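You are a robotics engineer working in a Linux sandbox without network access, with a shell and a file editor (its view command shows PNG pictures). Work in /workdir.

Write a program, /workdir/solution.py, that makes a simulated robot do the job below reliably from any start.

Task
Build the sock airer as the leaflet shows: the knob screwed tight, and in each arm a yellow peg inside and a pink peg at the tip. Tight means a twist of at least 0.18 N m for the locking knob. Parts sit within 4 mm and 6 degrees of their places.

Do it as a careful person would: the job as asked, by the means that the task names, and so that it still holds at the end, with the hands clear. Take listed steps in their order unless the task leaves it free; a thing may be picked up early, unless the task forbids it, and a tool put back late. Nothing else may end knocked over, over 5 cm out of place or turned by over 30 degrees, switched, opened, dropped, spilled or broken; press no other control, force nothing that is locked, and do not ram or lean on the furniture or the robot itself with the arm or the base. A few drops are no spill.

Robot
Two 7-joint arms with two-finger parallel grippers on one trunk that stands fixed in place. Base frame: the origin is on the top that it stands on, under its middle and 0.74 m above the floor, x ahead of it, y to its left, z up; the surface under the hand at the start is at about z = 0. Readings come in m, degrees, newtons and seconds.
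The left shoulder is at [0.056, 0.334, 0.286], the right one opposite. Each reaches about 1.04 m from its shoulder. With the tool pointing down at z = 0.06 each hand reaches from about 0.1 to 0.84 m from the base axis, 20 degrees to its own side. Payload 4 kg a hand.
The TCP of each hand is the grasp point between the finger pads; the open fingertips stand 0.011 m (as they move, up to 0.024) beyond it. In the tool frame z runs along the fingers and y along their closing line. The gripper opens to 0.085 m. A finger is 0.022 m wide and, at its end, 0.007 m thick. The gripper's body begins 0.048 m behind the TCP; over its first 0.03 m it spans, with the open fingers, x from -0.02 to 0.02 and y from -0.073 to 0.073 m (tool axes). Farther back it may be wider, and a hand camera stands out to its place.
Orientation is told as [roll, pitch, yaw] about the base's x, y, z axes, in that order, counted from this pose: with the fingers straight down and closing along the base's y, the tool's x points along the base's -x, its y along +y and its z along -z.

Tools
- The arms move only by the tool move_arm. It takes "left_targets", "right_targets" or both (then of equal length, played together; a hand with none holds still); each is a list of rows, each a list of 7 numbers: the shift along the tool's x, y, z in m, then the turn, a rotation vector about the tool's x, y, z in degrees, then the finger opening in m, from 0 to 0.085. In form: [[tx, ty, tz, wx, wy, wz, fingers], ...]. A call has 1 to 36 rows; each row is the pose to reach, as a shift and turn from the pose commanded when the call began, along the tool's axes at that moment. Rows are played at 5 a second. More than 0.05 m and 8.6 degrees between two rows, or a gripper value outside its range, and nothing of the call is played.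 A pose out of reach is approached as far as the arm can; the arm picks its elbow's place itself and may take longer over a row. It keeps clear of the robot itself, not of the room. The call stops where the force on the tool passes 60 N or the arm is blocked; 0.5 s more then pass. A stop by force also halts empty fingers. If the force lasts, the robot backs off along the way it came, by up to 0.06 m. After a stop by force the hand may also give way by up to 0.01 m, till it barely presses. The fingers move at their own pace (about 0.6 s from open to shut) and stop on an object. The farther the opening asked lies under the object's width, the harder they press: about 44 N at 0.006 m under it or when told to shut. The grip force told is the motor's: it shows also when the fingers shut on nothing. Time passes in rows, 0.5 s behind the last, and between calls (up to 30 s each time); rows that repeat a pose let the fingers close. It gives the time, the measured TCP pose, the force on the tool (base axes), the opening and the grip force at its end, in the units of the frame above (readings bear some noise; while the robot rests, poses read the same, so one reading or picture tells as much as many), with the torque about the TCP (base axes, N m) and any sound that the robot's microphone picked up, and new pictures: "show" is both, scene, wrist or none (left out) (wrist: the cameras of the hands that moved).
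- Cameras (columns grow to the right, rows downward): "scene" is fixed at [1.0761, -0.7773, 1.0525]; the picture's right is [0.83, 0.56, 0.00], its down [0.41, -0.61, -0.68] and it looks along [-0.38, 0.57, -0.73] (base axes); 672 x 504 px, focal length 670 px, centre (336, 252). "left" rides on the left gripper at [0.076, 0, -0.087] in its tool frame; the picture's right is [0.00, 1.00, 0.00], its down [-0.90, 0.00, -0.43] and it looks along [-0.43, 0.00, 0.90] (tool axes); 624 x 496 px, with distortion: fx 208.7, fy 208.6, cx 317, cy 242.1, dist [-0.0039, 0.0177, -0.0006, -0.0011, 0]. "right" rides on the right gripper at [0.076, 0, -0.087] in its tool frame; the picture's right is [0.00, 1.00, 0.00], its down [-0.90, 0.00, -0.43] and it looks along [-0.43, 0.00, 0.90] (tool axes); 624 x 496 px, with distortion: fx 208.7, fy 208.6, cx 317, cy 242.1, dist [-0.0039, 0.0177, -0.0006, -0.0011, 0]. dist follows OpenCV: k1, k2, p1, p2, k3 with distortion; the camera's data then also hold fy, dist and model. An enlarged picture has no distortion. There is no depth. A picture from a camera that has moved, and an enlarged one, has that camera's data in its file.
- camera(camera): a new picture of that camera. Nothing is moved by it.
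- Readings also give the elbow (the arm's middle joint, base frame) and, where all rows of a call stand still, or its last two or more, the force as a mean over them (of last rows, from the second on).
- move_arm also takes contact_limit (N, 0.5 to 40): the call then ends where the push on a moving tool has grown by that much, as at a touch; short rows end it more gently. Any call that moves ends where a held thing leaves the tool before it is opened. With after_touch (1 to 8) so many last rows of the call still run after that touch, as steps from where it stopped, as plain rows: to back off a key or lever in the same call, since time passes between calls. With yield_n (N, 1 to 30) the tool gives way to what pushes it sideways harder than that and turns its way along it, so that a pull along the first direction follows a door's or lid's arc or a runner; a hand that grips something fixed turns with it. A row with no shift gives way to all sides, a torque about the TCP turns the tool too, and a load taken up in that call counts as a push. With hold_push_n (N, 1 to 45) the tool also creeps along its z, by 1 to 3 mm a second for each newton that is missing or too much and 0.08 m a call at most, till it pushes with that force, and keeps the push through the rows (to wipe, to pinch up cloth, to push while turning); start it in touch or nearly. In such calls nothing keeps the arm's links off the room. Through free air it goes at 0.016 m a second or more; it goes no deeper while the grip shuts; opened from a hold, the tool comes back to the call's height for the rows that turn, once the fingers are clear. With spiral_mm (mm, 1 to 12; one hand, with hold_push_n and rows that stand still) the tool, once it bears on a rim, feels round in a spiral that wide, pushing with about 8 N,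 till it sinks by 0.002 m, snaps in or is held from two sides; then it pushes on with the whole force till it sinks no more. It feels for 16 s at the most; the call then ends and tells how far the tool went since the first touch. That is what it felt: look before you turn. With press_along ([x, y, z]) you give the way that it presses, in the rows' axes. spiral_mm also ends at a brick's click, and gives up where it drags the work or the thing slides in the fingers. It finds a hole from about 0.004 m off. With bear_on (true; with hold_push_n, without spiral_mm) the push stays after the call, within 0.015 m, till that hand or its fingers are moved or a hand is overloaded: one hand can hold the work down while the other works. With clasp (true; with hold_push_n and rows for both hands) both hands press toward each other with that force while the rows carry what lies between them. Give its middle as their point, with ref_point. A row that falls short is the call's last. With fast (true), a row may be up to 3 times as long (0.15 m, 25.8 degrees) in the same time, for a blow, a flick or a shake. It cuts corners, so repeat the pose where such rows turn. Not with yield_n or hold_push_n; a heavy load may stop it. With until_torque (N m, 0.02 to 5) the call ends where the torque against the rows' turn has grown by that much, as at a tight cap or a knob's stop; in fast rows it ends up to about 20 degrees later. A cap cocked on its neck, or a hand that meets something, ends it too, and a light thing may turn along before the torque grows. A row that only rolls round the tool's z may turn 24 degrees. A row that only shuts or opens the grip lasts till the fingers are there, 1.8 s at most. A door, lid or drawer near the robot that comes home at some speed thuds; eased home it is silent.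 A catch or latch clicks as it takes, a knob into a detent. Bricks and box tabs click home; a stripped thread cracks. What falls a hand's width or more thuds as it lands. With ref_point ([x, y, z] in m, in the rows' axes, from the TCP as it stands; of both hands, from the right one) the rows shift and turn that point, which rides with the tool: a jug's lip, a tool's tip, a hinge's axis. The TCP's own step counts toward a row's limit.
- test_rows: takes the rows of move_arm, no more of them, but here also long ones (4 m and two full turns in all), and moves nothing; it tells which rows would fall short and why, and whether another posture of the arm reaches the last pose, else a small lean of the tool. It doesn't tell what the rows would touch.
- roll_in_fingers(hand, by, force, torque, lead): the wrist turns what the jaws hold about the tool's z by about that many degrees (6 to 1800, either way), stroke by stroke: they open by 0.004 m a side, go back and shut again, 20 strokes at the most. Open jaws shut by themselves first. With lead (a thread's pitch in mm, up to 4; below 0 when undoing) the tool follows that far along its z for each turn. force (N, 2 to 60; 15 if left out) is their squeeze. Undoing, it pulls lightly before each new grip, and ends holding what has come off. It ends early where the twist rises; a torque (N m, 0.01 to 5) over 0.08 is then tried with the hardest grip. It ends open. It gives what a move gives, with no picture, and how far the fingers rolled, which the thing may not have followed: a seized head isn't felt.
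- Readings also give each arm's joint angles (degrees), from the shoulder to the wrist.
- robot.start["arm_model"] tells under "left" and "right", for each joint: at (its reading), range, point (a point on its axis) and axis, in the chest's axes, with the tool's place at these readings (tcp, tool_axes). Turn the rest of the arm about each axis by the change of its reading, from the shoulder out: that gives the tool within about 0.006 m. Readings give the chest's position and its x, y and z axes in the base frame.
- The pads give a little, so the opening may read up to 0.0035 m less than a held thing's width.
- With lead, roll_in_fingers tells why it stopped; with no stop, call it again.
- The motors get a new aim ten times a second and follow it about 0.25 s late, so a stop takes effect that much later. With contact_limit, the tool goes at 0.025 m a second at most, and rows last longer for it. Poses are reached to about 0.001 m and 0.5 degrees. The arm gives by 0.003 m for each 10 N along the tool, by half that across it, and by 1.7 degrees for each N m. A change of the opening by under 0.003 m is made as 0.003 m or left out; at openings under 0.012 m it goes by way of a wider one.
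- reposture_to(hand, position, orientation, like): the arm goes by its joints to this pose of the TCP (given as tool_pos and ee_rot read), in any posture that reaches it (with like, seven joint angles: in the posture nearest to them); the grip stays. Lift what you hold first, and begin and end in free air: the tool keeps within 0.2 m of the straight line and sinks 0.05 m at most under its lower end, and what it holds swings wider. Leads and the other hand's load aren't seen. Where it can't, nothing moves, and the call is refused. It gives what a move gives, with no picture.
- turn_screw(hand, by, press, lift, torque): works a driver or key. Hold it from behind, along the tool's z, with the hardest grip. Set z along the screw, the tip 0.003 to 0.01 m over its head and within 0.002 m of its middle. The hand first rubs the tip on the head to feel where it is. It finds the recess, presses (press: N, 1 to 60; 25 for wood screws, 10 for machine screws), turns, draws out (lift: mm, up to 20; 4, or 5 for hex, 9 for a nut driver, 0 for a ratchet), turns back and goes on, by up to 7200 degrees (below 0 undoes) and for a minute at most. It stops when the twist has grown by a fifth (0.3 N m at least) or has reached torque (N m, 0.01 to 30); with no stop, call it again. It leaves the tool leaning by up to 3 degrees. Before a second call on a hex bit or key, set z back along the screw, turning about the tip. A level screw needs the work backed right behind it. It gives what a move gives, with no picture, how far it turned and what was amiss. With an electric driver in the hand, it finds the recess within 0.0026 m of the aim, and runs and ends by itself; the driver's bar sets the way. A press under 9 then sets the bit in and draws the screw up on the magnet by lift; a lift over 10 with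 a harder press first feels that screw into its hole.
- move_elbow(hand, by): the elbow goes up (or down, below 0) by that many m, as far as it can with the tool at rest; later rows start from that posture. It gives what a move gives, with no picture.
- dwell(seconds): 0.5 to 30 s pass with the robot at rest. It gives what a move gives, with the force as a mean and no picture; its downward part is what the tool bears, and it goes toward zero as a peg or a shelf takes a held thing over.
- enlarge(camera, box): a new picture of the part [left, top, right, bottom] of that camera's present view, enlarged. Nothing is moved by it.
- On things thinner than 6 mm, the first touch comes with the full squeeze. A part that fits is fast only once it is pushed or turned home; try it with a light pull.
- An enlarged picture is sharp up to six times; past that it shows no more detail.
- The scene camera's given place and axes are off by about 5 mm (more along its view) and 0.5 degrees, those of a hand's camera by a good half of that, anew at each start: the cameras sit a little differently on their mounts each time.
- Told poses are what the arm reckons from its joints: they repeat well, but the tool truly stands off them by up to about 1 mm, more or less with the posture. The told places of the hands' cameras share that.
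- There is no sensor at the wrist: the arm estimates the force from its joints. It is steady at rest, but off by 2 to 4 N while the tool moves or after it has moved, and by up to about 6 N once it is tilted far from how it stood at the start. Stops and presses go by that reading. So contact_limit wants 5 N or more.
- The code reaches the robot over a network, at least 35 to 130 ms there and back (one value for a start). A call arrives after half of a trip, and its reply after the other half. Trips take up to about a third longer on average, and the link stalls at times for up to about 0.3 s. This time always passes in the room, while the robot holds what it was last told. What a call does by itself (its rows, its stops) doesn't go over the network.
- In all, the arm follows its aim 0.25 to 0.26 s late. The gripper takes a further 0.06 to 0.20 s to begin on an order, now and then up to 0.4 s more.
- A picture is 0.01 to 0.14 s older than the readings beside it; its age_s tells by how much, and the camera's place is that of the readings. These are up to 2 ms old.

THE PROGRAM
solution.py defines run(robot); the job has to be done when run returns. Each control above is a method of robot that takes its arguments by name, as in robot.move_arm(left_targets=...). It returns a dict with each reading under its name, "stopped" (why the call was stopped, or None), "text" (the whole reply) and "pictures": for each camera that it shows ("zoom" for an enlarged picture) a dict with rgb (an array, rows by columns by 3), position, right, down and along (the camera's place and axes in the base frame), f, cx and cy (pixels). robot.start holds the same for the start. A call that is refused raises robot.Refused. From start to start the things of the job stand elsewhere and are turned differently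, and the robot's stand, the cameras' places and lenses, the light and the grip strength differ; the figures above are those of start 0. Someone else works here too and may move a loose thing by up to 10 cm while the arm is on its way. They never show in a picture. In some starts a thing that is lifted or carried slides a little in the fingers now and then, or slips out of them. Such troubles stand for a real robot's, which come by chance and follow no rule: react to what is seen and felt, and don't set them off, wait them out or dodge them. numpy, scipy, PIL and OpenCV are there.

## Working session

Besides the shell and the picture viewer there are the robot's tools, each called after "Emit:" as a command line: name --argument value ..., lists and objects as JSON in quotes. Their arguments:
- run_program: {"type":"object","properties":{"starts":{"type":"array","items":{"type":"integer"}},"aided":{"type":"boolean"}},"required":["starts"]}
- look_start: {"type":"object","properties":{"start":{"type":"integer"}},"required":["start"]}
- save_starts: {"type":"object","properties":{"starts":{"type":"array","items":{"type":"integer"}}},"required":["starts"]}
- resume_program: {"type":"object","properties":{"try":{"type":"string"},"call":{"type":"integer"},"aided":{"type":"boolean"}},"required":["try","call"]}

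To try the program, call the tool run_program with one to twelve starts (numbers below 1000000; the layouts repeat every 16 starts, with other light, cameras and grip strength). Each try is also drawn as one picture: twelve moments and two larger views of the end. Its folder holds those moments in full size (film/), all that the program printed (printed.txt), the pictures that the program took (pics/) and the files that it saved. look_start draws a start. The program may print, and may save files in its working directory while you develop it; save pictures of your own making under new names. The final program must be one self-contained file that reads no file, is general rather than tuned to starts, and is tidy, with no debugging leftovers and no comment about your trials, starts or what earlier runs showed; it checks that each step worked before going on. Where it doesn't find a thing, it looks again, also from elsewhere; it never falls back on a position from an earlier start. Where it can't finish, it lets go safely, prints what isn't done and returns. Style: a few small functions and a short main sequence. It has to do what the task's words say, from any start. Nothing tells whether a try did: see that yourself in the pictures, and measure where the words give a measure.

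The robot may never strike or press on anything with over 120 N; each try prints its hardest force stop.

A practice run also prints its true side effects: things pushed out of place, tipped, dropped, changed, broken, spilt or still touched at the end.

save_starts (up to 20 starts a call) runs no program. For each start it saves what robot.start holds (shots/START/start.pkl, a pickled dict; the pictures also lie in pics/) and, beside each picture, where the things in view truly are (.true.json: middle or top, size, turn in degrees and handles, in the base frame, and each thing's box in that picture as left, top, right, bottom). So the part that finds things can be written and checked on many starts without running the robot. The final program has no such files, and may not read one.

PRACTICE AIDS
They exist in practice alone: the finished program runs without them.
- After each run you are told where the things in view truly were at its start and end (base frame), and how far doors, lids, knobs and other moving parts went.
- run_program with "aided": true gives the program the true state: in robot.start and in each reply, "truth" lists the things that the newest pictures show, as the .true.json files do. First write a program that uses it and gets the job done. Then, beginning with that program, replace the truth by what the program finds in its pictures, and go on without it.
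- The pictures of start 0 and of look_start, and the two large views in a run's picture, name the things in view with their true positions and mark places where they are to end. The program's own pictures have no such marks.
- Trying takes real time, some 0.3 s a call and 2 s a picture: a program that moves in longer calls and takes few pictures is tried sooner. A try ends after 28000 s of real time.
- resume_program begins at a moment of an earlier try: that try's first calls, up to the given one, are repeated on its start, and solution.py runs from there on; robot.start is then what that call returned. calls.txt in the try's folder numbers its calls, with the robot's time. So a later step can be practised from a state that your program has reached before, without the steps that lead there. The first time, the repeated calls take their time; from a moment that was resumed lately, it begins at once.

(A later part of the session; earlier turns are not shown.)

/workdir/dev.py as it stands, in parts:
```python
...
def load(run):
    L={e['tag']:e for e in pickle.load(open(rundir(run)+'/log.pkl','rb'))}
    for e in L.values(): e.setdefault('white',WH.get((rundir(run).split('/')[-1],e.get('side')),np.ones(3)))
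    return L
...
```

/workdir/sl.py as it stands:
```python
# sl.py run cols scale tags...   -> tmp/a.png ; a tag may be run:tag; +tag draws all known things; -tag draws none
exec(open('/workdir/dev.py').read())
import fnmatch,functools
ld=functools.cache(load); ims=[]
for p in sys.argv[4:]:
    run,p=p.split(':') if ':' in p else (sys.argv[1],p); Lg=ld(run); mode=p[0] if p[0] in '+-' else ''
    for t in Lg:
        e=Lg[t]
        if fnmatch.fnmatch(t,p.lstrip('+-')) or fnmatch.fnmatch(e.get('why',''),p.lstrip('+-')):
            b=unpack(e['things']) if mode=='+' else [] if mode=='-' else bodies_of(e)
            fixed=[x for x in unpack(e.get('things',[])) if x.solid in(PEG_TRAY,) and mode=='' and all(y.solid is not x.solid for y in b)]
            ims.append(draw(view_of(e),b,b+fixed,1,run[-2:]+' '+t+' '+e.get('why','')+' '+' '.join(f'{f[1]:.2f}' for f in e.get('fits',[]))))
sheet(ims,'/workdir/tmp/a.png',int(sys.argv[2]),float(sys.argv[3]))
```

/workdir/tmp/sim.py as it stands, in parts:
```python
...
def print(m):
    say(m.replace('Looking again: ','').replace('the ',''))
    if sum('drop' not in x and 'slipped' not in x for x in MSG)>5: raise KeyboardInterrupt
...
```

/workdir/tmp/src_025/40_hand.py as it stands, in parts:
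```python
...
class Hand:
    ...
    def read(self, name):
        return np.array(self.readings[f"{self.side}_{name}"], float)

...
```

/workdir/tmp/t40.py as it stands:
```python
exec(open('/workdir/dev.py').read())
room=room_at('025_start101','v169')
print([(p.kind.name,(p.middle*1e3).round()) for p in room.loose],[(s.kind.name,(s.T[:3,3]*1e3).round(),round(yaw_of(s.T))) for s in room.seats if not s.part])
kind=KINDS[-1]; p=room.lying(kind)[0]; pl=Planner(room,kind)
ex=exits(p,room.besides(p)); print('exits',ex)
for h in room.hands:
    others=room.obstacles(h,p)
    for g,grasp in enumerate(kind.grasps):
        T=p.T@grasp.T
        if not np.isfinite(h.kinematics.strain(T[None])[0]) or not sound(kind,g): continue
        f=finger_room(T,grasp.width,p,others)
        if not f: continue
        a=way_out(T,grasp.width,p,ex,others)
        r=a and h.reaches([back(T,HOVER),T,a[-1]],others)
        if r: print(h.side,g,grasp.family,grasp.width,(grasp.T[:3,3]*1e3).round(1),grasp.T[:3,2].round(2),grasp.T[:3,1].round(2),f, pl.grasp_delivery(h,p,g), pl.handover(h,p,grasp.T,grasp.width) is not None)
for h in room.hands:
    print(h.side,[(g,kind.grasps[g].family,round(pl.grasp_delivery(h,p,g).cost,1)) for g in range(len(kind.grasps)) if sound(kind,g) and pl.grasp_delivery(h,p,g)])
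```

```bash
cd /workdir && sed -i "s/'v169')/'v170')/" tmp/t40.py && python3 - <<'E'
exec(open('/workdir/dev.py').read())
L=load('025_start101')
for t in ['v169','v170','v171','v172']:
    print(t,len(L[t]['things']))
E
time python3 tmp/t40.py; python3 sl.py 025_start101 2 1.4 v169 v32
```

```text
v169 23
v170 24
v171 24
v172 24
[('pink peg', array([502., 150.,  11.]))] [('pink peg', array([ 486., -254.,  141.]), -84)]
exits [(array([0., 0., 0.]), array([-0.03,  0.  ,  0.  ])), (array([0.  , 0.  , 0.01]), array([-0.03,  0.  ,  0.01]))]
left 1458 (1, 255, 1) 21 [ 0.  25.8  7.8] [ 0.   -0.97  0.26] [1. 0. 0.] Fingers(cost=np.float64(0.0), opening=35) None False
left 1459 (1, 255, 1) 21 [ 0.  23.4  8.5] [ 0.   -0.97  0.26] [1. 0. 0.] Fingers(cost=np.float64(0.26224465162555766), opening=35) None False
left 1460 (1, 255, 1) 21 [ 0.  21.4  9. ] [ 0.   -0.97  0.26] [1. 0. 0.] Fingers(cost=np.float64(2.028020979236339), opening=35) None False
left 1482 (1, 255, -1) 21 [ 0.  25.8  7.8] [ 0.   -0.97  0.26] [-1. -0. -0.] Fingers(cost=np.float64(0.0), opening=35) None False
left 1483 (1, 255, -1) 21 [ 0.  23.4  8.5] [ 0.   -0.97  0.26] [-1. -0. -0.] Fingers(cost=np.float64(0.26224465162555766), opening=35) None False
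left 1484 (1, 255, -1) 21 [ 0.  21.4  9. ] [ 0.   -0.97  0.26] [-1. -0. -0.] Fingers(cost=np.float64(2.028020979236339), opening=35) None False
left 1488 (1, 270, 1) 21 [ 0.  24.8  7.5] [ 0. -1.  0.] [1. 0. 0.] Fingers(cost=np.float64(0.0), opening=35) None False
left 1489 (1, 270, 1) 21 [ 0.  22.3  7.5] [ 0. -1.  0.] [1. 0. 0.] Fingers(cost=np.float64(0.0), opening=35) None False
left 1490 (1, 270, 1) 21 [ 0.  20.3  7.5] [ 0. -1.  0.] [1. 0. 0.] Fingers(cost=np.float64(1.4794131938261277), opening=35) None False
left 1494 (1, 270, 1) 21 [ 0.  24.8 14.5] [ 0. -1.  0.] [1. 0. 0.] Fingers(cost=np.float64(0.0), opening=35) None False
left 1495 (1, 270, 1) 21 [ 0.  22.3 14.5] [ 0. -1.  0.] [1. 0. 0.] Fingers(cost=np.float64(0.0), opening=35) None False
left 1496 (1, 270, 1) 21 [ 0.  20.3 14.5] [ 0. -1.  0.] [1. 0. 0.] Fingers(cost=np.float64(1.6216783129357029), opening=35) None False
left 1506 (1, 270, -1) 21 [ 0.  24.8  7.5] [ 0. -1.  0.] [-1. -0. -0.] Fingers(cost=np.float64(0.0), opening=35) None False
left 1507 (1, 270, -1) 21 [ 0.  22.3  7.5] [ 0. -1.  0.] [-1. -0. -0.] Fingers(cost=np.float64(0.0), opening=35) None False
left 1508 (1, 270, -1) 21 [ 0.  20.3  7.5] [ 0. -1.  0.] [-1. -0. -0.] Fingers(cost=np.float64(1.4794131938261277), opening=35) None False
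left 1518 (1, 270, -1) 21 [ 0.  24.8 14.5] [ 0. -1.  0.] [-1. -0. -0.] Fingers(cost=np.float64(0.0), opening=35) None False
left 1519 (1, 270, -1) 21 [ 0.  22.3 14.5] [ 0. -1.  0.] [-1. -0. -0.] Fingers(cost=np.float64(0.0), opening=35) None False
left 1520 (1, 270, -1) 21 [ 0.  20.3 14.5] [ 0. -1.  0.] [-1. -0. -0.] Fingers(cost=np.float64(1.6216783129357029), opening=35) None False
left 1524 (1, 285, 1) 21 [ 0.  24.  13.9] [ 0.   -0.97 -0.26] [1. 0. 0.] Fingers(cost=np.float64(0.006128747138873943), opening=35) None False
left 1525 (1, 285, 1) 21 [ 0.  21.6 13.3] [ 0.   -0.97 -0.26] [1. 0. 0.] Fingers(cost=np.float64(2.1870484978814275), opening=35) None False
left 1530 (1, 285, 1) 21 [ 0.  22.2 20.7] [ 0.   -0.97 -0.26] [1. 0. 0.] Fingers(cost=np.float64(1.7896643569681647), opening=35) None False
left 1536 (1, 285, 1) 21 [ 0.  25.8  7.2] [ 0.   -0.97 -0.26] [1. 0. 0.] Fingers(cost=np.float64(1.4396752141628157), opening=35) None False
left 1537 (1, 285, 1) 21 [ 0.  23.4  6.5] [ 0.   -0.97 -0.26] [1. 0. 0.] Fingers(cost=np.float64(1.1061564573708185), opening=35) None False
left 1538 (1, 285, 1) 21 [ 0.  21.4  6. ] [ 0.   -0.97 -0.26] [1. 0. 0.] Fingers(cost=np.float64(2.148248688646171), opening=35) None False
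left 1542 (1, 285, -1) 21 [ 0.  24.  13.9] [ 0.   -0.97 -0.26] [-1. -0. -0.] Fingers(cost=np.float64(0.006128747138873943), opening=35) None False
left 1543 (1, 285, -1) 21 [ 0.  21.6 13.3] [ 0.   -0.97 -0.26] [-1. -0. -0.] Fingers(cost=np.float64(2.1870484978814275), opening=35) None False
left 1548 (1, 285, -1) 21 [ 0.  25.8  7.2] [ 0.   -0.97 -0.26] [-1. -0. -0.] Fingers(cost=np.float64(1.4396752141628157), opening=35) None False
left 1549 (1, 285, -1) 21 [ 0.  23.4  6.5] [ 0.   -0.97 -0.26] [-1. -0. -0.] Fingers(cost=np.float64(1.1061564573708185), opening=35) None False
left 1550 (1, 285, -1) 21 [ 0.  21.4  6. ] [ 0.   -0.97 -0.26] [-1. -0. -0.] Fingers(cost=np.float64(2.148248688646171), opening=35) None False
left 1554 (1, 285, -1) 21 [ 0.  22.2 20.7] [ 0.   -0.97 -0.26] [-1. -0. -0.] Fingers(cost=np.float64(1.7896643569681647), opening=35) None False
left 1560 (1, 300, 1) 21 [ 0.  21.5 19.9] [ 0.   -0.87 -0.5 ] [1. 0. 0.] Fingers(cost=np.float64(2.4899387243994737), opening=35) None False
left 1572 (1, 300, 1) 21 [ 0.  25.  13.8] [ 0.   -0.87 -0.5 ] [1. 0. 0.] Fingers(cost=np.float64(0.0), opening=35) None False
left 1573 (1, 300, 1) 21 [ 0.  22.8 12.6] [ 0.   -0.87 -0.5 ] [1. 0. 0.] Fingers(cost=np.float64(1.1284225607337242), opening=35) None False
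left 1574 (1, 300, 1) 21 [ 0.  21.1 11.6] [ 0.   -0.87 -0.5 ] [1. 0. 0.] Fingers(cost=np.float64(2.6818185067378986), opening=35) None False
left 1578 (1, 300, -1) 21 [ 0.  21.5 19.9] [ 0.   -0.87 -0.5 ] [-1. -0. -0.] Fingers(cost=np.float64(2.4899387243994737), opening=35) None False
left 1584 (1, 300, -1) 21 [ 0.  25.  13.8] [ 0.   -0.87 -0.5 ] [-1. -0. -0.] Fingers(cost=np.float64(0.0), opening=35) None False
left 1585 (1, 300, -1) 21 [ 0.  22.8 12.6] [ 0.   -0.87 -0.5 ] [-1. -0. -0.] Fingers(cost=np.float64(1.1284225607337242), opening=35) None False
left 1586 (1, 300, -1) 21 [ 0.  21.1 11.6] [ 0.   -0.87 -0.5 ] [-1. -0. -0.] Fingers(cost=np.float64(2.6818185067378986), opening=35) None False
right 1524 (1, 285, 1) 21 [ 0.  24.  13.9] [ 0.   -0.97 -0.26] [1. 0. 0.] Fingers(cost=np.float64(0.006128747138873943), opening=35) None False
right 1525 (1, 285, 1) 21 [ 0.  21.6 13.3] [ 0.   -0.97 -0.26] [1. 0. 0.] Fingers(cost=np.float64(2.1870484978814275), opening=35) None False
right 1530 (1, 285, 1) 21 [ 0.  22.2 20.7] [ 0.   -0.97 -0.26] [1. 0. 0.] Fingers(cost=np.float64(1.7896643569681647), opening=35) None False
right 1536 (1, 285, 1) 21 [ 0.  25.8  7.2] [ 0.   -0.97 -0.26] [1. 0. 0.] Fingers(cost=np.float64(1.4396752141628157), opening=35) None False
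right 1537 (1, 285, 1) 21 [ 0.  23.4  6.5] [ 0.   -0.97 -0.26] [1. 0. 0.] Fingers(cost=np.float64(1.1061564573708185), opening=35) None False
right 1538 (1, 285, 1) 21 [ 0.  21.4  6. ] [ 0.   -0.97 -0.26] [1. 0. 0.] Fingers(cost=np.float64(2.148248688646171), opening=35) None False
right 1542 (1, 285, -1) 21 [ 0.  24.  13.9] [ 0.   -0.97 -0.26] [-1. -0. -0.] Fingers(cost=np.float64(0.006128747138873943), opening=35) None False
right 1543 (1, 285, -1) 21 [ 0.  21.6 13.3] [ 0.   -0.97 -0.26] [-1. -0. -0.] Fingers(cost=np.float64(2.1870484978814275), opening=35) None False
right 1548 (1, 285, -1) 21 [ 0.  25.8  7.2] [ 0.   -0.97 -0.26] [-1. -0. -0.] Fingers(cost=np.float64(1.4396752141628157), opening=35) None False
right 1549 (1, 285, -1) 21 [ 0.  23.4  6.5] [ 0.   -0.97 -0.26] [-1. -0. -0.] Fingers(cost=np.float64(1.1061564573708185), opening=35) None False
right 1550 (1, 285, -1) 21 [ 0.  21.4  6. ] [ 0.   -0.97 -0.26] [-1. -0. -0.] Fingers(cost=np.float64(2.148248688646171), opening=35) None False
right 1554 (1, 285, -1) 21 [ 0.  22.2 20.7] [ 0.   -0.97 -0.26] [-1. -0. -0.] Fingers(cost=np.float64(1.7896643569681647), opening=35) None False
right 1560 (1, 300, 1) 21 [ 0.  21.5 19.9] [ 0.   -0.87 -0.5 ] [1. 0. 0.] Fingers(cost=np.float64(2.4899387243994737), opening=35) None False
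right 1572 (1, 300, 1) 21 [ 0.  25.  13.8] [ 0.   -0.87 -0.5 ] [1. 0. 0.] Fingers(cost=np.float64(0.0), opening=35) None False
right 1573 (1, 300, 1) 21 [ 0.  22.8 12.6] [ 0.   -0.87 -0.5 ] [1. 0. 0.] Fingers(cost=np.float64(1.1284225607337242), opening=35) None False
right 1574 (1, 300, 1) 21 [ 0.  21.1 11.6] [ 0.   -0.87 -0.5 ] [1. 0. 0.] Fingers(cost=np.float64(2.6818185067378986), opening=35) None False
right 1578 (1, 300, -1) 21 [ 0.  21.5 19.9] [ 0.   -0.87 -0.5 ] [-1. -0. -0.] Fingers(cost=np.float64(2.4899387243994737), opening=35) None False
right 1584 (1, 300, -1) 21 [ 0.  25.  13.8] [ 0.   -0.87 -0.5 ] [-1. -0. -0.] Fingers(cost=np.float64(0.0), opening=35) None False
right 1585 (1, 300, -1) 21 [ 0.  22.8 12.6] [ 0.   -0.87 -0.5 ] [-1. -0. -0.] Fingers(cost=np.float64(1.1284225607337242), opening=35) None False
right 1586 (1, 300, -1) 21 [ 0.  21.1 11.6] [ 0.   -0.87 -0.5 ] [-1. -0. -0.] Fingers(cost=np.float64(2.6818185067378986), opening=35) None False
left [(32, (0, 15, 1), np.float64(1.4)), (33, (0, 15, 1), np.float64(2.4)), (34, (0, 15, 1), np.float64(3.8)), (35, (0, 15, 1), np.float64(4.1)), (36, (0, 15, 1), np.float64(4.0)), (37, (0, 15, 1), np.float64(5.9)), (38, (0, 15, 1), np.float64(1.6)), (39, (0, 15, 1), np.float64(3.4)), (40, (0, 15, 1), np.float64(3.7)), (41, (0, 15, 1), np.float64(3.7)), (42, (0, 15, 1), np.float64(4.1)), (44, (0, 15, 1), np.float64(1.8)), (45, (0, 15, 1), np.float64(3.0)), (46, (0, 15, 1), np.float64(4.5)), (47, (0, 15, 1), np.float64(4.4)), (48, (0, 15, 1), np.float64(5.2)), (49, (0, 15, -1), np.float64(3.2)), (50, (0, 15, -1), np.float64(4.1)), (51, (0, 15, -1), np.float64(5.6)), (52, (0, 15, -1), np.float64(5.8)), (53, (0, 15, -1), np.float64(5.8)), (54, (0, 15, -1), np.float64(7.7)), (55, (0, 15, -1), np.float64(3.6)), (56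, (0, 15, -1), np.float64(4.9)), (57, (0, 15, -1), np.float64(6.3)), (58, (0, 15, -1), np.float64(6.3)), (59, (0, 15, -1), np.float64(7.0)), (60, (0, 15, -1), np.float64(3.3)), (61, (0, 15, -1), np.float64(5.1)), (62, (0, 15, -1), np.float64(5.4)), (63, (0, 15, -1), np.float64(5.4)), (64, (0, 15, -1), np.float64(5.8)), (66, (0, 30, 1), np.float64(3.1)), (67, (0, 30, 1), np.float64(4.1)), (68, (0, 30, 1), np.float64(4.1)), (69, (0, 30, 1), np.float64(4.1)), (70, (0, 30, 1), np.float64(4.9)), (72, (0, 30, 1), np.float64(4.1)), (73, (0, 30, 1), np.float64(4.1)), (74, (0, 30, 1), np.float64(4.8)), (75, (0, 30, 1), np.float64(5.7)), (78, (0, 30, 1), np.float64(1.9)), (79, (0, 30, 1), np.float64(3.2)), (80, (0, 30, 1), np.float64(4.1)), (81, (0, 30, 1), np.float64(4.1)), (82, (0, 30, 1), np.float64(4.7)), (83, (0, 30, -1), np.float64(4.2)), (84, (0, 30, -1), np.float64(5.3)), (85, (0, 30, -1), np.float64(5.3)), (86, (0, 30, -1), np.float64(5.4)), (87, (0, 30, -1), np.float64(6.1)), (89, (0, 30, -1), np.float64(3.1)), (90, (0, 30, -1), np.float64(4.5)), (91, (0, 30, -1), np.float64(5.4)), (92, (0, 30, -1), np.float64(5.4)), (93, (0, 30, -1), np.float64(6.0)), (94, (0, 30, -1), np.float64(5.3)), (95, (0, 30, -1), np.float64(5.3)), (96, (0, 30, -1), np.float64(5.9)), (97, (0, 30, -1), np.float64(6.8)), (100, (0, 45, 1), np.float64(5.9)), (101, (0, 45, 1), np.float64(5.9)), (102, (0, 45, 1), np.float64(5.9)), (103, (0, 45, 1), np.float64(6.1)), (104, (0, 45, 1), np.float64(7.3)), (106, (0, 45, 1), np.float64(6.4)), (107, (0, 45, 1), np.float64(7.4)), (108, (0, 45, 1), np.float64(8.4)), (112, (0, 45, 1), np.float64(3.2)), (113, (0, 45, 1), np.float64(4.0)), (114, (0, 45, 1), np.float64(5.1)), (115, (0, 45, 1), np.float64(5.9)), (116, (0, 45, 1), np.float64(5.9)), (117, (0, 45, 1),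 np.float64(5.9)), (118, (0, 45, -1), np.float64(6.4)), (119, (0, 45, -1), np.float64(6.5)), (120, (0, 45, -1), np.float64(6.5)), (121, (0, 45, -1), np.float64(6.7)), (122, (0, 45, -1), np.float64(7.8)), (124, (0, 45, -1), np.float64(3.8)), (125, (0, 45, -1), np.float64(4.6)), (126, (0, 45, -1), np.float64(5.7)), (127, (0, 45, -1), np.float64(6.5)), (128, (0, 45, -1), np.float64(6.6)), (129, (0, 45, -1), np.float64(6.6)), (130, (0, 45, -1), np.float64(6.8)), (131, (0, 45, -1), np.float64(7.8)), (132, (0, 45, -1), np.float64(8.9)), (148, (0, 60, 1), np.float64(8.7)), (149, (0, 60, 1), np.float64(9.7)), (150, (0, 60, 1), np.float64(10.5)), (151, (0, 60, 1), np.float64(11.0)), (160, (0, 60, -1), np.float64(11.3)), (706, (0, 300, 1), np.float64(11.3)), (730, (0, 300, -1), np.float64(8.7)), (731, (0, 300, -1), np.float64(9.7)), (732, (0, 300, -1), np.float64(10.5)), (733, (0, 300, -1), np.float64(11.0)), (736, (0, 315, 1), np.float64(6.4)), (737, (0, 315, 1), np.float64(6.5)), (738, (0, 315, 1), np.float64(6.5)), (739, (0, 315, 1), np.float64(6.7)), (740, (0, 315, 1), np.float64(7.8)), (742, (0, 315, 1), np.float64(3.8)), (743, (0, 315, 1), np.float64(4.6)), (744, (0, 315, 1), np.float64(5.7)), (745, (0, 315, 1), np.float64(6.5)), (746, (0, 315, 1), np.float64(6.6)), (747, (0, 315, 1), np.float64(6.6)), (748, (0, 315, 1), np.float64(6.8)), (749, (0, 315, 1), np.float64(7.8)), (750, (0, 315, 1), np.float64(8.9)), (754, (0, 315, -1), np.float64(5.9)), (755, (0, 315, -1), np.float64(5.9)), (756, (0, 315, -1), np.float64(5.9)), (757, (0, 315, -1), np.float64(6.1)), (758, (0, 315, -1), np.float64(7.3)), (760, (0, 315, -1), np.float64(6.4)), (761, (0, 315, -1), np.float64(7.4)), (762, (0, 315, -1), np.float64(8.4)), (766, (0, 315, -1), np.float64(3.2)), (767, (0, 315, -1), np.float64(4.0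)), (768, (0, 315, -1), np.float64(5.1)), (769, (0, 315, -1), np.float64(5.9)), (770, (0, 315, -1), np.float64(5.9)), (771, (0, 315, -1), np.float64(5.9)), (772, (0, 330, 1), np.float64(4.2)), (773, (0, 330, 1), np.float64(5.3)), (774, (0, 330, 1), np.float64(5.3)), (775, (0, 330, 1), np.float64(5.4)), (776, (0, 330, 1), np.float64(6.1)), (778, (0, 330, 1), np.float64(3.1)), (779, (0, 330, 1), np.float64(4.5)), (780, (0, 330, 1), np.float64(5.4)), (781, (0, 330, 1), np.float64(5.4)), (782, (0, 330, 1), np.float64(6.0)), (783, (0, 330, 1), np.float64(5.3)), (784, (0, 330, 1), np.float64(5.3)), (785, (0, 330, 1), np.float64(5.9)), (786, (0, 330, 1), np.float64(6.8)), (789, (0, 330, -1), np.float64(3.1)), (790, (0, 330, -1), np.float64(4.1)), (791, (0, 330, -1), np.float64(4.1)), (792, (0, 330, -1), np.float64(4.1)), (793, (0, 330, -1), np.float64(4.9)), (795, (0, 330, -1), np.float64(4.1)), (796, (0, 330, -1), np.float64(4.1)), (797, (0, 330, -1), np.float64(4.8)), (798, (0, 330, -1), np.float64(5.7)), (801, (0, 330, -1), np.float64(1.9)), (802, (0, 330, -1), np.float64(3.2)), (803, (0, 330, -1), np.float64(4.1)), (804, (0, 330, -1), np.float64(4.1)), (805, (0, 330, -1), np.float64(4.7)), (806, (0, 345, 1), np.float64(3.2)), (807, (0, 345, 1), np.float64(4.1)), (808, (0, 345, 1), np.float64(5.6)), (809, (0, 345, 1), np.float64(5.8)), (810, (0, 345, 1), np.float64(5.8)), (811, (0, 345, 1), np.float64(7.7)), (812, (0, 345, 1), np.float64(3.6)), (813, (0, 345, 1), np.float64(4.9)), (814, (0, 345, 1), np.float64(6.3)), (815, (0, 345, 1), np.float64(6.3)), (816, (0, 345, 1), np.float64(7.0)), (817, (0, 345, 1), np.float64(3.3)), (818, (0, 345, 1), np.float64(5.1)), (819, (0, 345, 1), np.float64(5.4)), (820, (0, 345, 1), np.float64(5.4)), (821, (0, 345, 1), np.float64(5.8)), (823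, (0, 345, -1), np.float64(1.4)), (824, (0, 345, -1), np.float64(2.4)), (825, (0, 345, -1), np.float64(3.8)), (826, (0, 345, -1), np.float64(4.1)), (827, (0, 345, -1), np.float64(4.0)), (828, (0, 345, -1), np.float64(5.9)), (829, (0, 345, -1), np.float64(1.6)), (830, (0, 345, -1), np.float64(3.4)), (831, (0, 345, -1), np.float64(3.7)), (832, (0, 345, -1), np.float64(3.7)), (833, (0, 345, -1), np.float64(4.1)), (835, (0, 345, -1), np.float64(1.8)), (836, (0, 345, -1), np.float64(3.0)), (837, (0, 345, -1), np.float64(4.5)), (838, (0, 345, -1), np.float64(4.4)), (839, (0, 345, -1), np.float64(5.2)), (884, (1, 15, 1), np.float64(5.9)), (908, (1, 15, -1), np.float64(5.9)), (912, (1, 30, 1), np.float64(3.5)), (913, (1, 30, 1), np.float64(5.0)), (914, (1, 30, 1), np.float64(5.0)), (915, (1, 30, 1), np.float64(5.5)), (916, (1, 30, 1), np.float64(6.4)), (918, (1, 30, 1), np.float64(3.4)), (919, (1, 30, 1), np.float64(4.9)), (920, (1, 30, 1), np.float64(4.9)), (921, (1, 30, 1), np.float64(5.5)), (922, (1, 30, 1), np.float64(7.1)), (924, (1, 30, 1), np.float64(3.1)), (925, (1, 30, 1), np.float64(3.7)), (926, (1, 30, 1), np.float64(4.9)), (927, (1, 30, 1), np.float64(6.1)), (928, (1, 30, 1), np.float64(5.8)), (929, (1, 30, 1), np.float64(6.5)), (930, (1, 30, -1), np.float64(3.5)), (931, (1, 30, -1), np.float64(5.0)), (932, (1, 30, -1), np.float64(5.0)), (933, (1, 30, -1), np.float64(5.5)), (934, (1, 30, -1), np.float64(6.4)), (936, (1, 30, -1), np.float64(3.1)), (937, (1, 30, -1), np.float64(3.7)), (938, (1, 30, -1), np.float64(4.9)), (939, (1, 30, -1), np.float64(6.1)), (940, (1, 30, -1), np.float64(5.8)), (941, (1, 30, -1), np.float64(6.5)), (942, (1, 30, -1), np.float64(3.4)), (943, (1, 30, -1), np.float64(4.9)), (944, (1, 30, -1), np.float64(4.9)), (945, (1, 30, -1), np.float64(5.5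)), (946, (1, 30, -1), np.float64(7.1)), (1632, (1, 330, 1), np.float64(3.5)), (1633, (1, 330, 1), np.float64(5.0)), (1634, (1, 330, 1), np.float64(5.0)), (1635, (1, 330, 1), np.float64(5.5)), (1636, (1, 330, 1), np.float64(6.4)), (1638, (1, 330, 1), np.float64(3.1)), (1639, (1, 330, 1), np.float64(3.7)), (1640, (1, 330, 1), np.float64(4.9)), (1641, (1, 330, 1), np.float64(6.1)), (1642, (1, 330, 1), np.float64(5.8)), (1643, (1, 330, 1), np.float64(6.5)), (1644, (1, 330, 1), np.float64(3.4)), (1645, (1, 330, 1), np.float64(4.9)), (1646, (1, 330, 1), np.float64(4.9)), (1647, (1, 330, 1), np.float64(5.5)), (1648, (1, 330, 1), np.float64(7.1)), (1650, (1, 330, -1), np.float64(3.5)), (1651, (1, 330, -1), np.float64(5.0)), (1652, (1, 330, -1), np.float64(5.0)), (1653, (1, 330, -1), np.float64(5.5)), (1654, (1, 330, -1), np.float64(6.4)), (1656, (1, 330, -1), np.float64(3.4)), (1657, (1, 330, -1), np.float64(4.9)), (1658, (1, 330, -1), np.float64(4.9)), (1659, (1, 330, -1), np.float64(5.5)), (1660, (1, 330, -1), np.float64(7.1)), (1662, (1, 330, -1), np.float64(3.1)), (1663, (1, 330, -1), np.float64(3.7)), (1664, (1, 330, -1), np.float64(4.9)), (1665, (1, 330, -1), np.float64(6.1)), (1666, (1, 330, -1), np.float64(5.8)), (1667, (1, 330, -1), np.float64(6.5)), (1682, (1, 345, 1), np.float64(5.9)), (1694, (1, 345, -1), np.float64(5.9))]
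< truncated 5386 characters >5)), (177, (0, 75, 1), np.float64(13.0)), (184, (0, 75, 1), np.float64(9.5)), (185, (0, 75, 1), np.float64(9.9)), (186, (0, 75, 1), np.float64(10.4)), (187, (0, 75, 1), np.float64(10.9)), (188, (0, 75, 1), np.float64(11.3)), (189, (0, 75, 1), np.float64(11.7)), (190, (0, 75, -1), np.float64(11.7)), (191, (0, 75, -1), np.float64(11.7)), (192, (0, 75, -1), np.float64(11.7)), (193, (0, 75, -1), np.float64(12.0)), (194, (0, 75, -1), np.float64(12.5)), (195, (0, 75, -1), np.float64(13.0)), (196, (0, 75, -1), np.float64(9.5)), (197, (0, 75, -1), np.float64(9.9)), (198, (0, 75, -1), np.float64(10.4)), (199, (0, 75, -1), np.float64(10.9)), (200, (0, 75, -1), np.float64(11.3)), (201, (0, 75, -1), np.float64(11.7)), (664, (0, 285, 1), np.float64(11.7)), (665, (0, 285, 1), np.float64(11.7)), (666, (0, 285, 1), np.float64(11.7)), (667, (0, 285, 1), np.float64(12.0)), (668, (0, 285, 1), np.float64(12.5)), (669, (0, 285, 1), np.float64(13.0)), (670, (0, 285, 1), np.float64(9.5)), (671, (0, 285, 1), np.float64(9.9)), (672, (0, 285, 1), np.float64(10.4)), (673, (0, 285, 1), np.float64(10.9)), (674, (0, 285, 1), np.float64(11.3)), (675, (0, 285, 1), np.float64(11.7)), (682, (0, 285, -1), np.float64(11.7)), (683, (0, 285, -1), np.float64(11.7)), (684, (0, 285, -1), np.float64(11.7)), (685, (0, 285, -1), np.float64(12.0)), (686, (0, 285, -1), np.float64(12.5)), (687, (0, 285, -1), np.float64(13.0)), (694, (0, 285, -1), np.float64(9.5)), (695, (0, 285, -1), np.float64(9.9)), (696, (0, 285, -1), np.float64(10.4)), (697, (0, 285, -1), np.float64(10.9)), (698, (0, 285, -1), np.float64(11.3)), (699, (0, 285, -1), np.float64(11.7)), (700, (0, 300, 1), np.float64(8.5)), (701, (0, 300, 1), np.float64(8.5)), (702, (0, 300, 1), np.float64(8.6)), (703, (0, 300, 1), np.float64(8.9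)), (704, (0, 300, 1), np.float64(9.8)), (705, (0, 300, 1), np.float64(11.4)), (706, (0, 300, 1), np.float64(5.9)), (707, (0, 300, 1), np.float64(6.7)), (708, (0, 300, 1), np.float64(7.6)), (709, (0, 300, 1), np.float64(8.5)), (710, (0, 300, 1), np.float64(8.5)), (711, (0, 300, 1), np.float64(8.5)), (712, (0, 300, 1), np.float64(10.9)), (718, (0, 300, -1), np.float64(8.5)), (719, (0, 300, -1), np.float64(8.5)), (720, (0, 300, -1), np.float64(8.6)), (721, (0, 300, -1), np.float64(8.9)), (722, (0, 300, -1), np.float64(9.8)), (723, (0, 300, -1), np.float64(11.4)), (724, (0, 300, -1), np.float64(10.9)), (730, (0, 300, -1), np.float64(5.9)), (731, (0, 300, -1), np.float64(6.7)), (732, (0, 300, -1), np.float64(7.6)), (733, (0, 300, -1), np.float64(8.5)), (734, (0, 300, -1), np.float64(8.5)), (735, (0, 300, -1), np.float64(8.5)), (736, (0, 315, 1), np.float64(5.9)), (737, (0, 315, 1), np.float64(5.9)), (738, (0, 315, 1), np.float64(5.9)), (739, (0, 315, 1), np.float64(6.1)), (740, (0, 315, 1), np.float64(7.3)), (742, (0, 315, 1), np.float64(3.2)), (743, (0, 315, 1), np.float64(4.0)), (744, (0, 315, 1), np.float64(5.1)), (745, (0, 315, 1), np.float64(5.9)), (746, (0, 315, 1), np.float64(5.9)), (747, (0, 315, 1), np.float64(5.9)), (748, (0, 315, 1), np.float64(6.4)), (749, (0, 315, 1), np.float64(7.4)), (750, (0, 315, 1), np.float64(8.4)), (754, (0, 315, -1), np.float64(5.9)), (755, (0, 315, -1), np.float64(5.9)), (756, (0, 315, -1), np.float64(5.9)), (757, (0, 315, -1), np.float64(6.1)), (758, (0, 315, -1), np.float64(7.3)), (760, (0, 315, -1), np.float64(6.4)), (761, (0, 315, -1), np.float64(7.4)), (762, (0, 315, -1), np.float64(8.4)), (766, (0, 315, -1), np.float64(3.2)), (767, (0, 315, -1), np.float64(4.0)), (768, (0, 315, -1), np.float64(5.1)), (769, (0, 315, -1), np.float64(5.9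)), (770, (0, 315, -1), np.float64(5.9)), (771, (0, 315, -1), np.float64(5.9)), (772, (0, 330, 1), np.float64(3.1)), (773, (0, 330, 1), np.float64(4.1)), (774, (0, 330, 1), np.float64(4.1)), (775, (0, 330, 1), np.float64(4.1)), (776, (0, 330, 1), np.float64(4.9)), (778, (0, 330, 1), np.float64(1.9)), (779, (0, 330, 1), np.float64(3.2)), (780, (0, 330, 1), np.float64(4.1)), (781, (0, 330, 1), np.float64(4.1)), (782, (0, 330, 1), np.float64(4.7)), (783, (0, 330, 1), np.float64(4.1)), (784, (0, 330, 1), np.float64(4.1)), (785, (0, 330, 1), np.float64(4.8)), (786, (0, 330, 1), np.float64(5.7)), (789, (0, 330, -1), np.float64(3.1)), (790, (0, 330, -1), np.float64(4.1)), (791, (0, 330, -1), np.float64(4.1)), (792, (0, 330, -1), np.float64(4.1)), (793, (0, 330, -1), np.float64(4.9)), (795, (0, 330, -1), np.float64(4.1)), (796, (0, 330, -1), np.float64(4.1)), (797, (0, 330, -1), np.float64(4.8)), (798, (0, 330, -1), np.float64(5.7)), (801, (0, 330, -1), np.float64(1.9)), (802, (0, 330, -1), np.float64(3.2)), (803, (0, 330, -1), np.float64(4.1)), (804, (0, 330, -1), np.float64(4.1)), (805, (0, 330, -1), np.float64(4.7)), (806, (0, 345, 1), np.float64(0.4)), (807, (0, 345, 1), np.float64(1.3)), (808, (0, 345, 1), np.float64(2.8)), (809, (0, 345, 1), np.float64(3.1)), (810, (0, 345, 1), np.float64(3.1)), (811, (0, 345, 1), np.float64(4.9)), (812, (0, 345, 1), np.float64(0.4)), (813, (0, 345, 1), np.float64(1.6)), (814, (0, 345, 1), np.float64(3.1)), (815, (0, 345, 1), np.float64(3.1)), (816, (0, 345, 1), np.float64(3.8)), (817, (0, 345, 1), np.float64(0.5)), (818, (0, 345, 1), np.float64(2.3)), (819, (0, 345, 1), np.float64(3.1)), (820, (0, 345, 1), np.float64(3.1)), (821, (0, 345, 1), np.float64(3.1)), (823, (0, 345, -1), np.float64(0.4)), (824, (0, 345, -1), np.float64(1.3)), (825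, (0, 345, -1), np.float64(2.8)), (826, (0, 345, -1), np.float64(3.1)), (827, (0, 345, -1), np.float64(3.1)), (828, (0, 345, -1), np.float64(4.9)), (829, (0, 345, -1), np.float64(0.5)), (830, (0, 345, -1), np.float64(2.3)), (831, (0, 345, -1), np.float64(3.1)), (832, (0, 345, -1), np.float64(3.1)), (833, (0, 345, -1), np.float64(3.1)), (835, (0, 345, -1), np.float64(0.4)), (836, (0, 345, -1), np.float64(1.6)), (837, (0, 345, -1), np.float64(3.1)), (838, (0, 345, -1), np.float64(3.1)), (839, (0, 345, -1), np.float64(3.8)), (840, (1, 0, 1), np.float64(0.6)), (841, (1, 0, 1), np.float64(0.6)), (842, (1, 0, 1), np.float64(1.2)), (843, (1, 0, 1), np.float64(2.4)), (844, (1, 0, 1), np.float64(3.3)), (845, (1, 0, 1), np.float64(3.7)), (846, (1, 0, 1), np.float64(0.6)), (847, (1, 0, 1), np.float64(0.6)), (848, (1, 0, 1), np.float64(1.2)), (849, (1, 0, 1), np.float64(2.4)), (850, (1, 0, 1), np.float64(3.3)), (851, (1, 0, 1), np.float64(3.7)), (852, (1, 0, 1), np.float64(0.6)), (853, (1, 0, 1), np.float64(0.6)), (854, (1, 0, 1), np.float64(1.2)), (855, (1, 0, 1), np.float64(2.4)), (856, (1, 0, 1), np.float64(3.3)), (857, (1, 0, 1), np.float64(3.7)), (858, (1, 0, -1), np.float64(0.6)), (859, (1, 0, -1), np.float64(0.6)), (860, (1, 0, -1), np.float64(1.2)), (861, (1, 0, -1), np.float64(2.4)), (862, (1, 0, -1), np.float64(3.3)), (863, (1, 0, -1), np.float64(3.7)), (864, (1, 0, -1), np.float64(0.6)), (865, (1, 0, -1), np.float64(0.6)), (866, (1, 0, -1), np.float64(1.2)), (867, (1, 0, -1), np.float64(2.4)), (868, (1, 0, -1), np.float64(3.3)), (869, (1, 0, -1), np.float64(3.7)), (870, (1, 0, -1), np.float64(0.6)), (871, (1, 0, -1), np.float64(0.6)), (872, (1, 0, -1), np.float64(1.2)), (873, (1, 0, -1), np.float64(2.4)), (874, (1, 0, -1), np.float64(3.3)), (875, (1, 0, -1), np.float64(3.7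)), (876, (1, 15, 1), np.float64(1.0)), (877, (1, 15, 1), np.float64(1.7)), (878, (1, 15, 1), np.float64(2.9)), (879, (1, 15, 1), np.float64(3.1)), (880, (1, 15, 1), np.float64(3.7)), (881, (1, 15, 1), np.float64(5.5)), (882, (1, 15, 1), np.float64(1.0)), (883, (1, 15, 1), np.float64(1.8)), (884, (1, 15, 1), np.float64(2.9)), (885, (1, 15, 1), np.float64(3.1)), (886, (1, 15, 1), np.float64(3.7)), (887, (1, 15, 1), np.float64(5.5)), (888, (1, 15, 1), np.float64(1.0)), (889, (1, 15, 1), np.float64(1.0)), (890, (1, 15, 1), np.float64(2.1)), (891, (1, 15, 1), np.float64(3.6)), (892, (1, 15, 1), np.float64(3.7)), (893, (1, 15, 1), np.float64(4.2)), (894, (1, 15, -1), np.float64(1.0)), (895, (1, 15, -1), np.float64(1.7)), (896, (1, 15, -1), np.float64(2.9)), (897, (1, 15, -1), np.float64(3.1)), (898, (1, 15, -1), np.float64(3.7)), (899, (1, 15, -1), np.float64(5.5)), (900, (1, 15, -1), np.float64(1.0)), (901, (1, 15, -1), np.float64(1.0)), (902, (1, 15, -1), np.float64(2.1)), (903, (1, 15, -1), np.float64(3.6)), (904, (1, 15, -1), np.float64(3.7)), (905, (1, 15, -1), np.float64(4.2)), (906, (1, 15, -1), np.float64(1.0)), (907, (1, 15, -1), np.float64(1.8)), (908, (1, 15, -1), np.float64(2.9)), (909, (1, 15, -1), np.float64(3.1)), (910, (1, 15, -1), np.float64(3.7)), (911, (1, 15, -1), np.float64(5.5)), (912, (1, 30, 1), np.float64(4.2)), (913, (1, 30, 1), np.float64(5.7)), (914, (1, 30, 1), np.float64(5.7)), (915, (1, 30, 1), np.float64(6.2)), (916, (1, 30, 1), np.float64(7.1)), (918, (1, 30, 1), np.float64(4.7)), (919, (1, 30, 1), np.float64(6.2)), (920, (1, 30, 1), np.float64(6.2)), (921, (1, 30, 1), np.float64(6.8)), (922, (1, 30, 1), np.float64(8.4)), (924, (1, 30, 1), np.float64(3.2)), (925, (1, 30, 1), np.float64(3.7)), (926, (1, 30, 1), np.float64(5.0)), (927, (1, 30, 1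), np.float64(6.1)), (928, (1, 30, 1), np.float64(5.9)), (929, (1, 30, 1), np.float64(6.6)), (930, (1, 30, -1), np.float64(2.6)), (931, (1, 30, -1), np.float64(4.1)), (932, (1, 30, -1), np.float64(4.1)), (933, (1, 30, -1), np.float64(4.7)), (934, (1, 30, -1), np.float64(5.5)), (936, (1, 30, -1), np.float64(2.1)), (937, (1, 30, -1), np.float64(2.6)), (938, (1, 30, -1), np.float64(3.9)), (939, (1, 30, -1), np.float64(5.0)), (940, (1, 30, -1), np.float64(4.8)), (941, (1, 30, -1), np.float64(5.5)), (942, (1, 30, -1), np.float64(2.7)), (943, (1, 30, -1), np.float64(4.1)), (944, (1, 30, -1), np.float64(4.1)), (945, (1, 30, -1), np.float64(4.7)), (946, (1, 30, -1), np.float64(6.4)), (1632, (1, 330, 1), np.float64(2.6)), (1633, (1, 330, 1), np.float64(4.1)), (1634, (1, 330, 1), np.float64(4.1)), (1635, (1, 330, 1), np.float64(4.7)), (1636, (1, 330, 1), np.float64(5.5)), (1638, (1, 330, 1), np.float64(2.1)), (1639, (1, 330, 1), np.float64(2.6)), (1640, (1, 330, 1), np.float64(3.9)), (1641, (1, 330, 1), np.float64(5.0)), (1642, (1, 330, 1), np.float64(4.8)), (1643, (1, 330, 1), np.float64(5.5)), (1644, (1, 330, 1), np.float64(2.7)), (1645, (1, 330, 1), np.float64(4.1)), (1646, (1, 330, 1), np.float64(4.1)), (1647, (1, 330, 1), np.float64(4.7)), (1648, (1, 330, 1), np.float64(6.4)), (1650, (1, 330, -1), np.float64(4.2)), (1651, (1, 330, -1), np.float64(5.7)), (1652, (1, 330, -1), np.float64(5.7)), (1653, (1, 330, -1), np.float64(6.2)), (1654, (1, 330, -1), np.float64(7.1)), (1656, (1, 330, -1), np.float64(4.7)), (1657, (1, 330, -1), np.float64(6.2)), (1658, (1, 330, -1), np.float64(6.2)), (1659, (1, 330, -1), np.float64(6.8)), (1660, (1, 330, -1), np.float64(8.4)), (1662, (1, 330, -1), np.float64(3.2)), (1663, (1, 330, -1), np.float64(3.7)), (1664, (1, 330, -1), np.float64(5.0)), (1665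, (1, 330, -1), np.float64(6.1)), (1666, (1, 330, -1), np.float64(5.9)), (1667, (1, 330, -1), np.float64(6.6)), (1668, (1, 345, 1), np.float64(1.0)), (1669, (1, 345, 1), np.float64(1.7)), (1670, (1, 345, 1), np.float64(2.9)), (1671, (1, 345, 1), np.float64(3.1)), (1672, (1, 345, 1), np.float64(3.7)), (1673, (1, 345, 1), np.float64(5.5)), (1674, (1, 345, 1), np.float64(1.0)), (1675, (1, 345, 1), np.float64(1.0)), (1676, (1, 345, 1), np.float64(2.1)), (1677, (1, 345, 1), np.float64(3.6)), (1678, (1, 345, 1), np.float64(3.7)), (1679, (1, 345, 1), np.float64(4.2)), (1680, (1, 345, 1), np.float64(1.0)), (1681, (1, 345, 1), np.float64(1.8)), (1682, (1, 345, 1), np.float64(2.9)), (1683, (1, 345, 1), np.float64(3.1)), (1684, (1, 345, 1), np.float64(3.7)), (1685, (1, 345, 1), np.float64(5.5)), (1686, (1, 345, -1), np.float64(1.0)), (1687, (1, 345, -1), np.float64(1.7)), (1688, (1, 345, -1), np.float64(2.9)), (1689, (1, 345, -1), np.float64(3.1)), (1690, (1, 345, -1), np.float64(3.7)), (1691, (1, 345, -1), np.float64(5.5)), (1692, (1, 345, -1), np.float64(1.0)), (1693, (1, 345, -1), np.float64(1.8)), (1694, (1, 345, -1), np.float64(2.9)), (1695, (1, 345, -1), np.float64(3.1)), (1696, (1, 345, -1), np.float64(3.7)), (1697, (1, 345, -1), np.float64(5.5)), (1698, (1, 345, -1), np.float64(1.0)), (1699, (1, 345, -1), np.float64(1.0)), (1700, (1, 345, -1), np.float64(2.1)), (1701, (1, 345, -1), np.float64(3.6)), (1702, (1, 345, -1), np.float64(3.7)), (1703, (1, 345, -1), np.float64(4.2))]
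real	0m42.874s
user	0m46.347s
sys	0m0.104s
```

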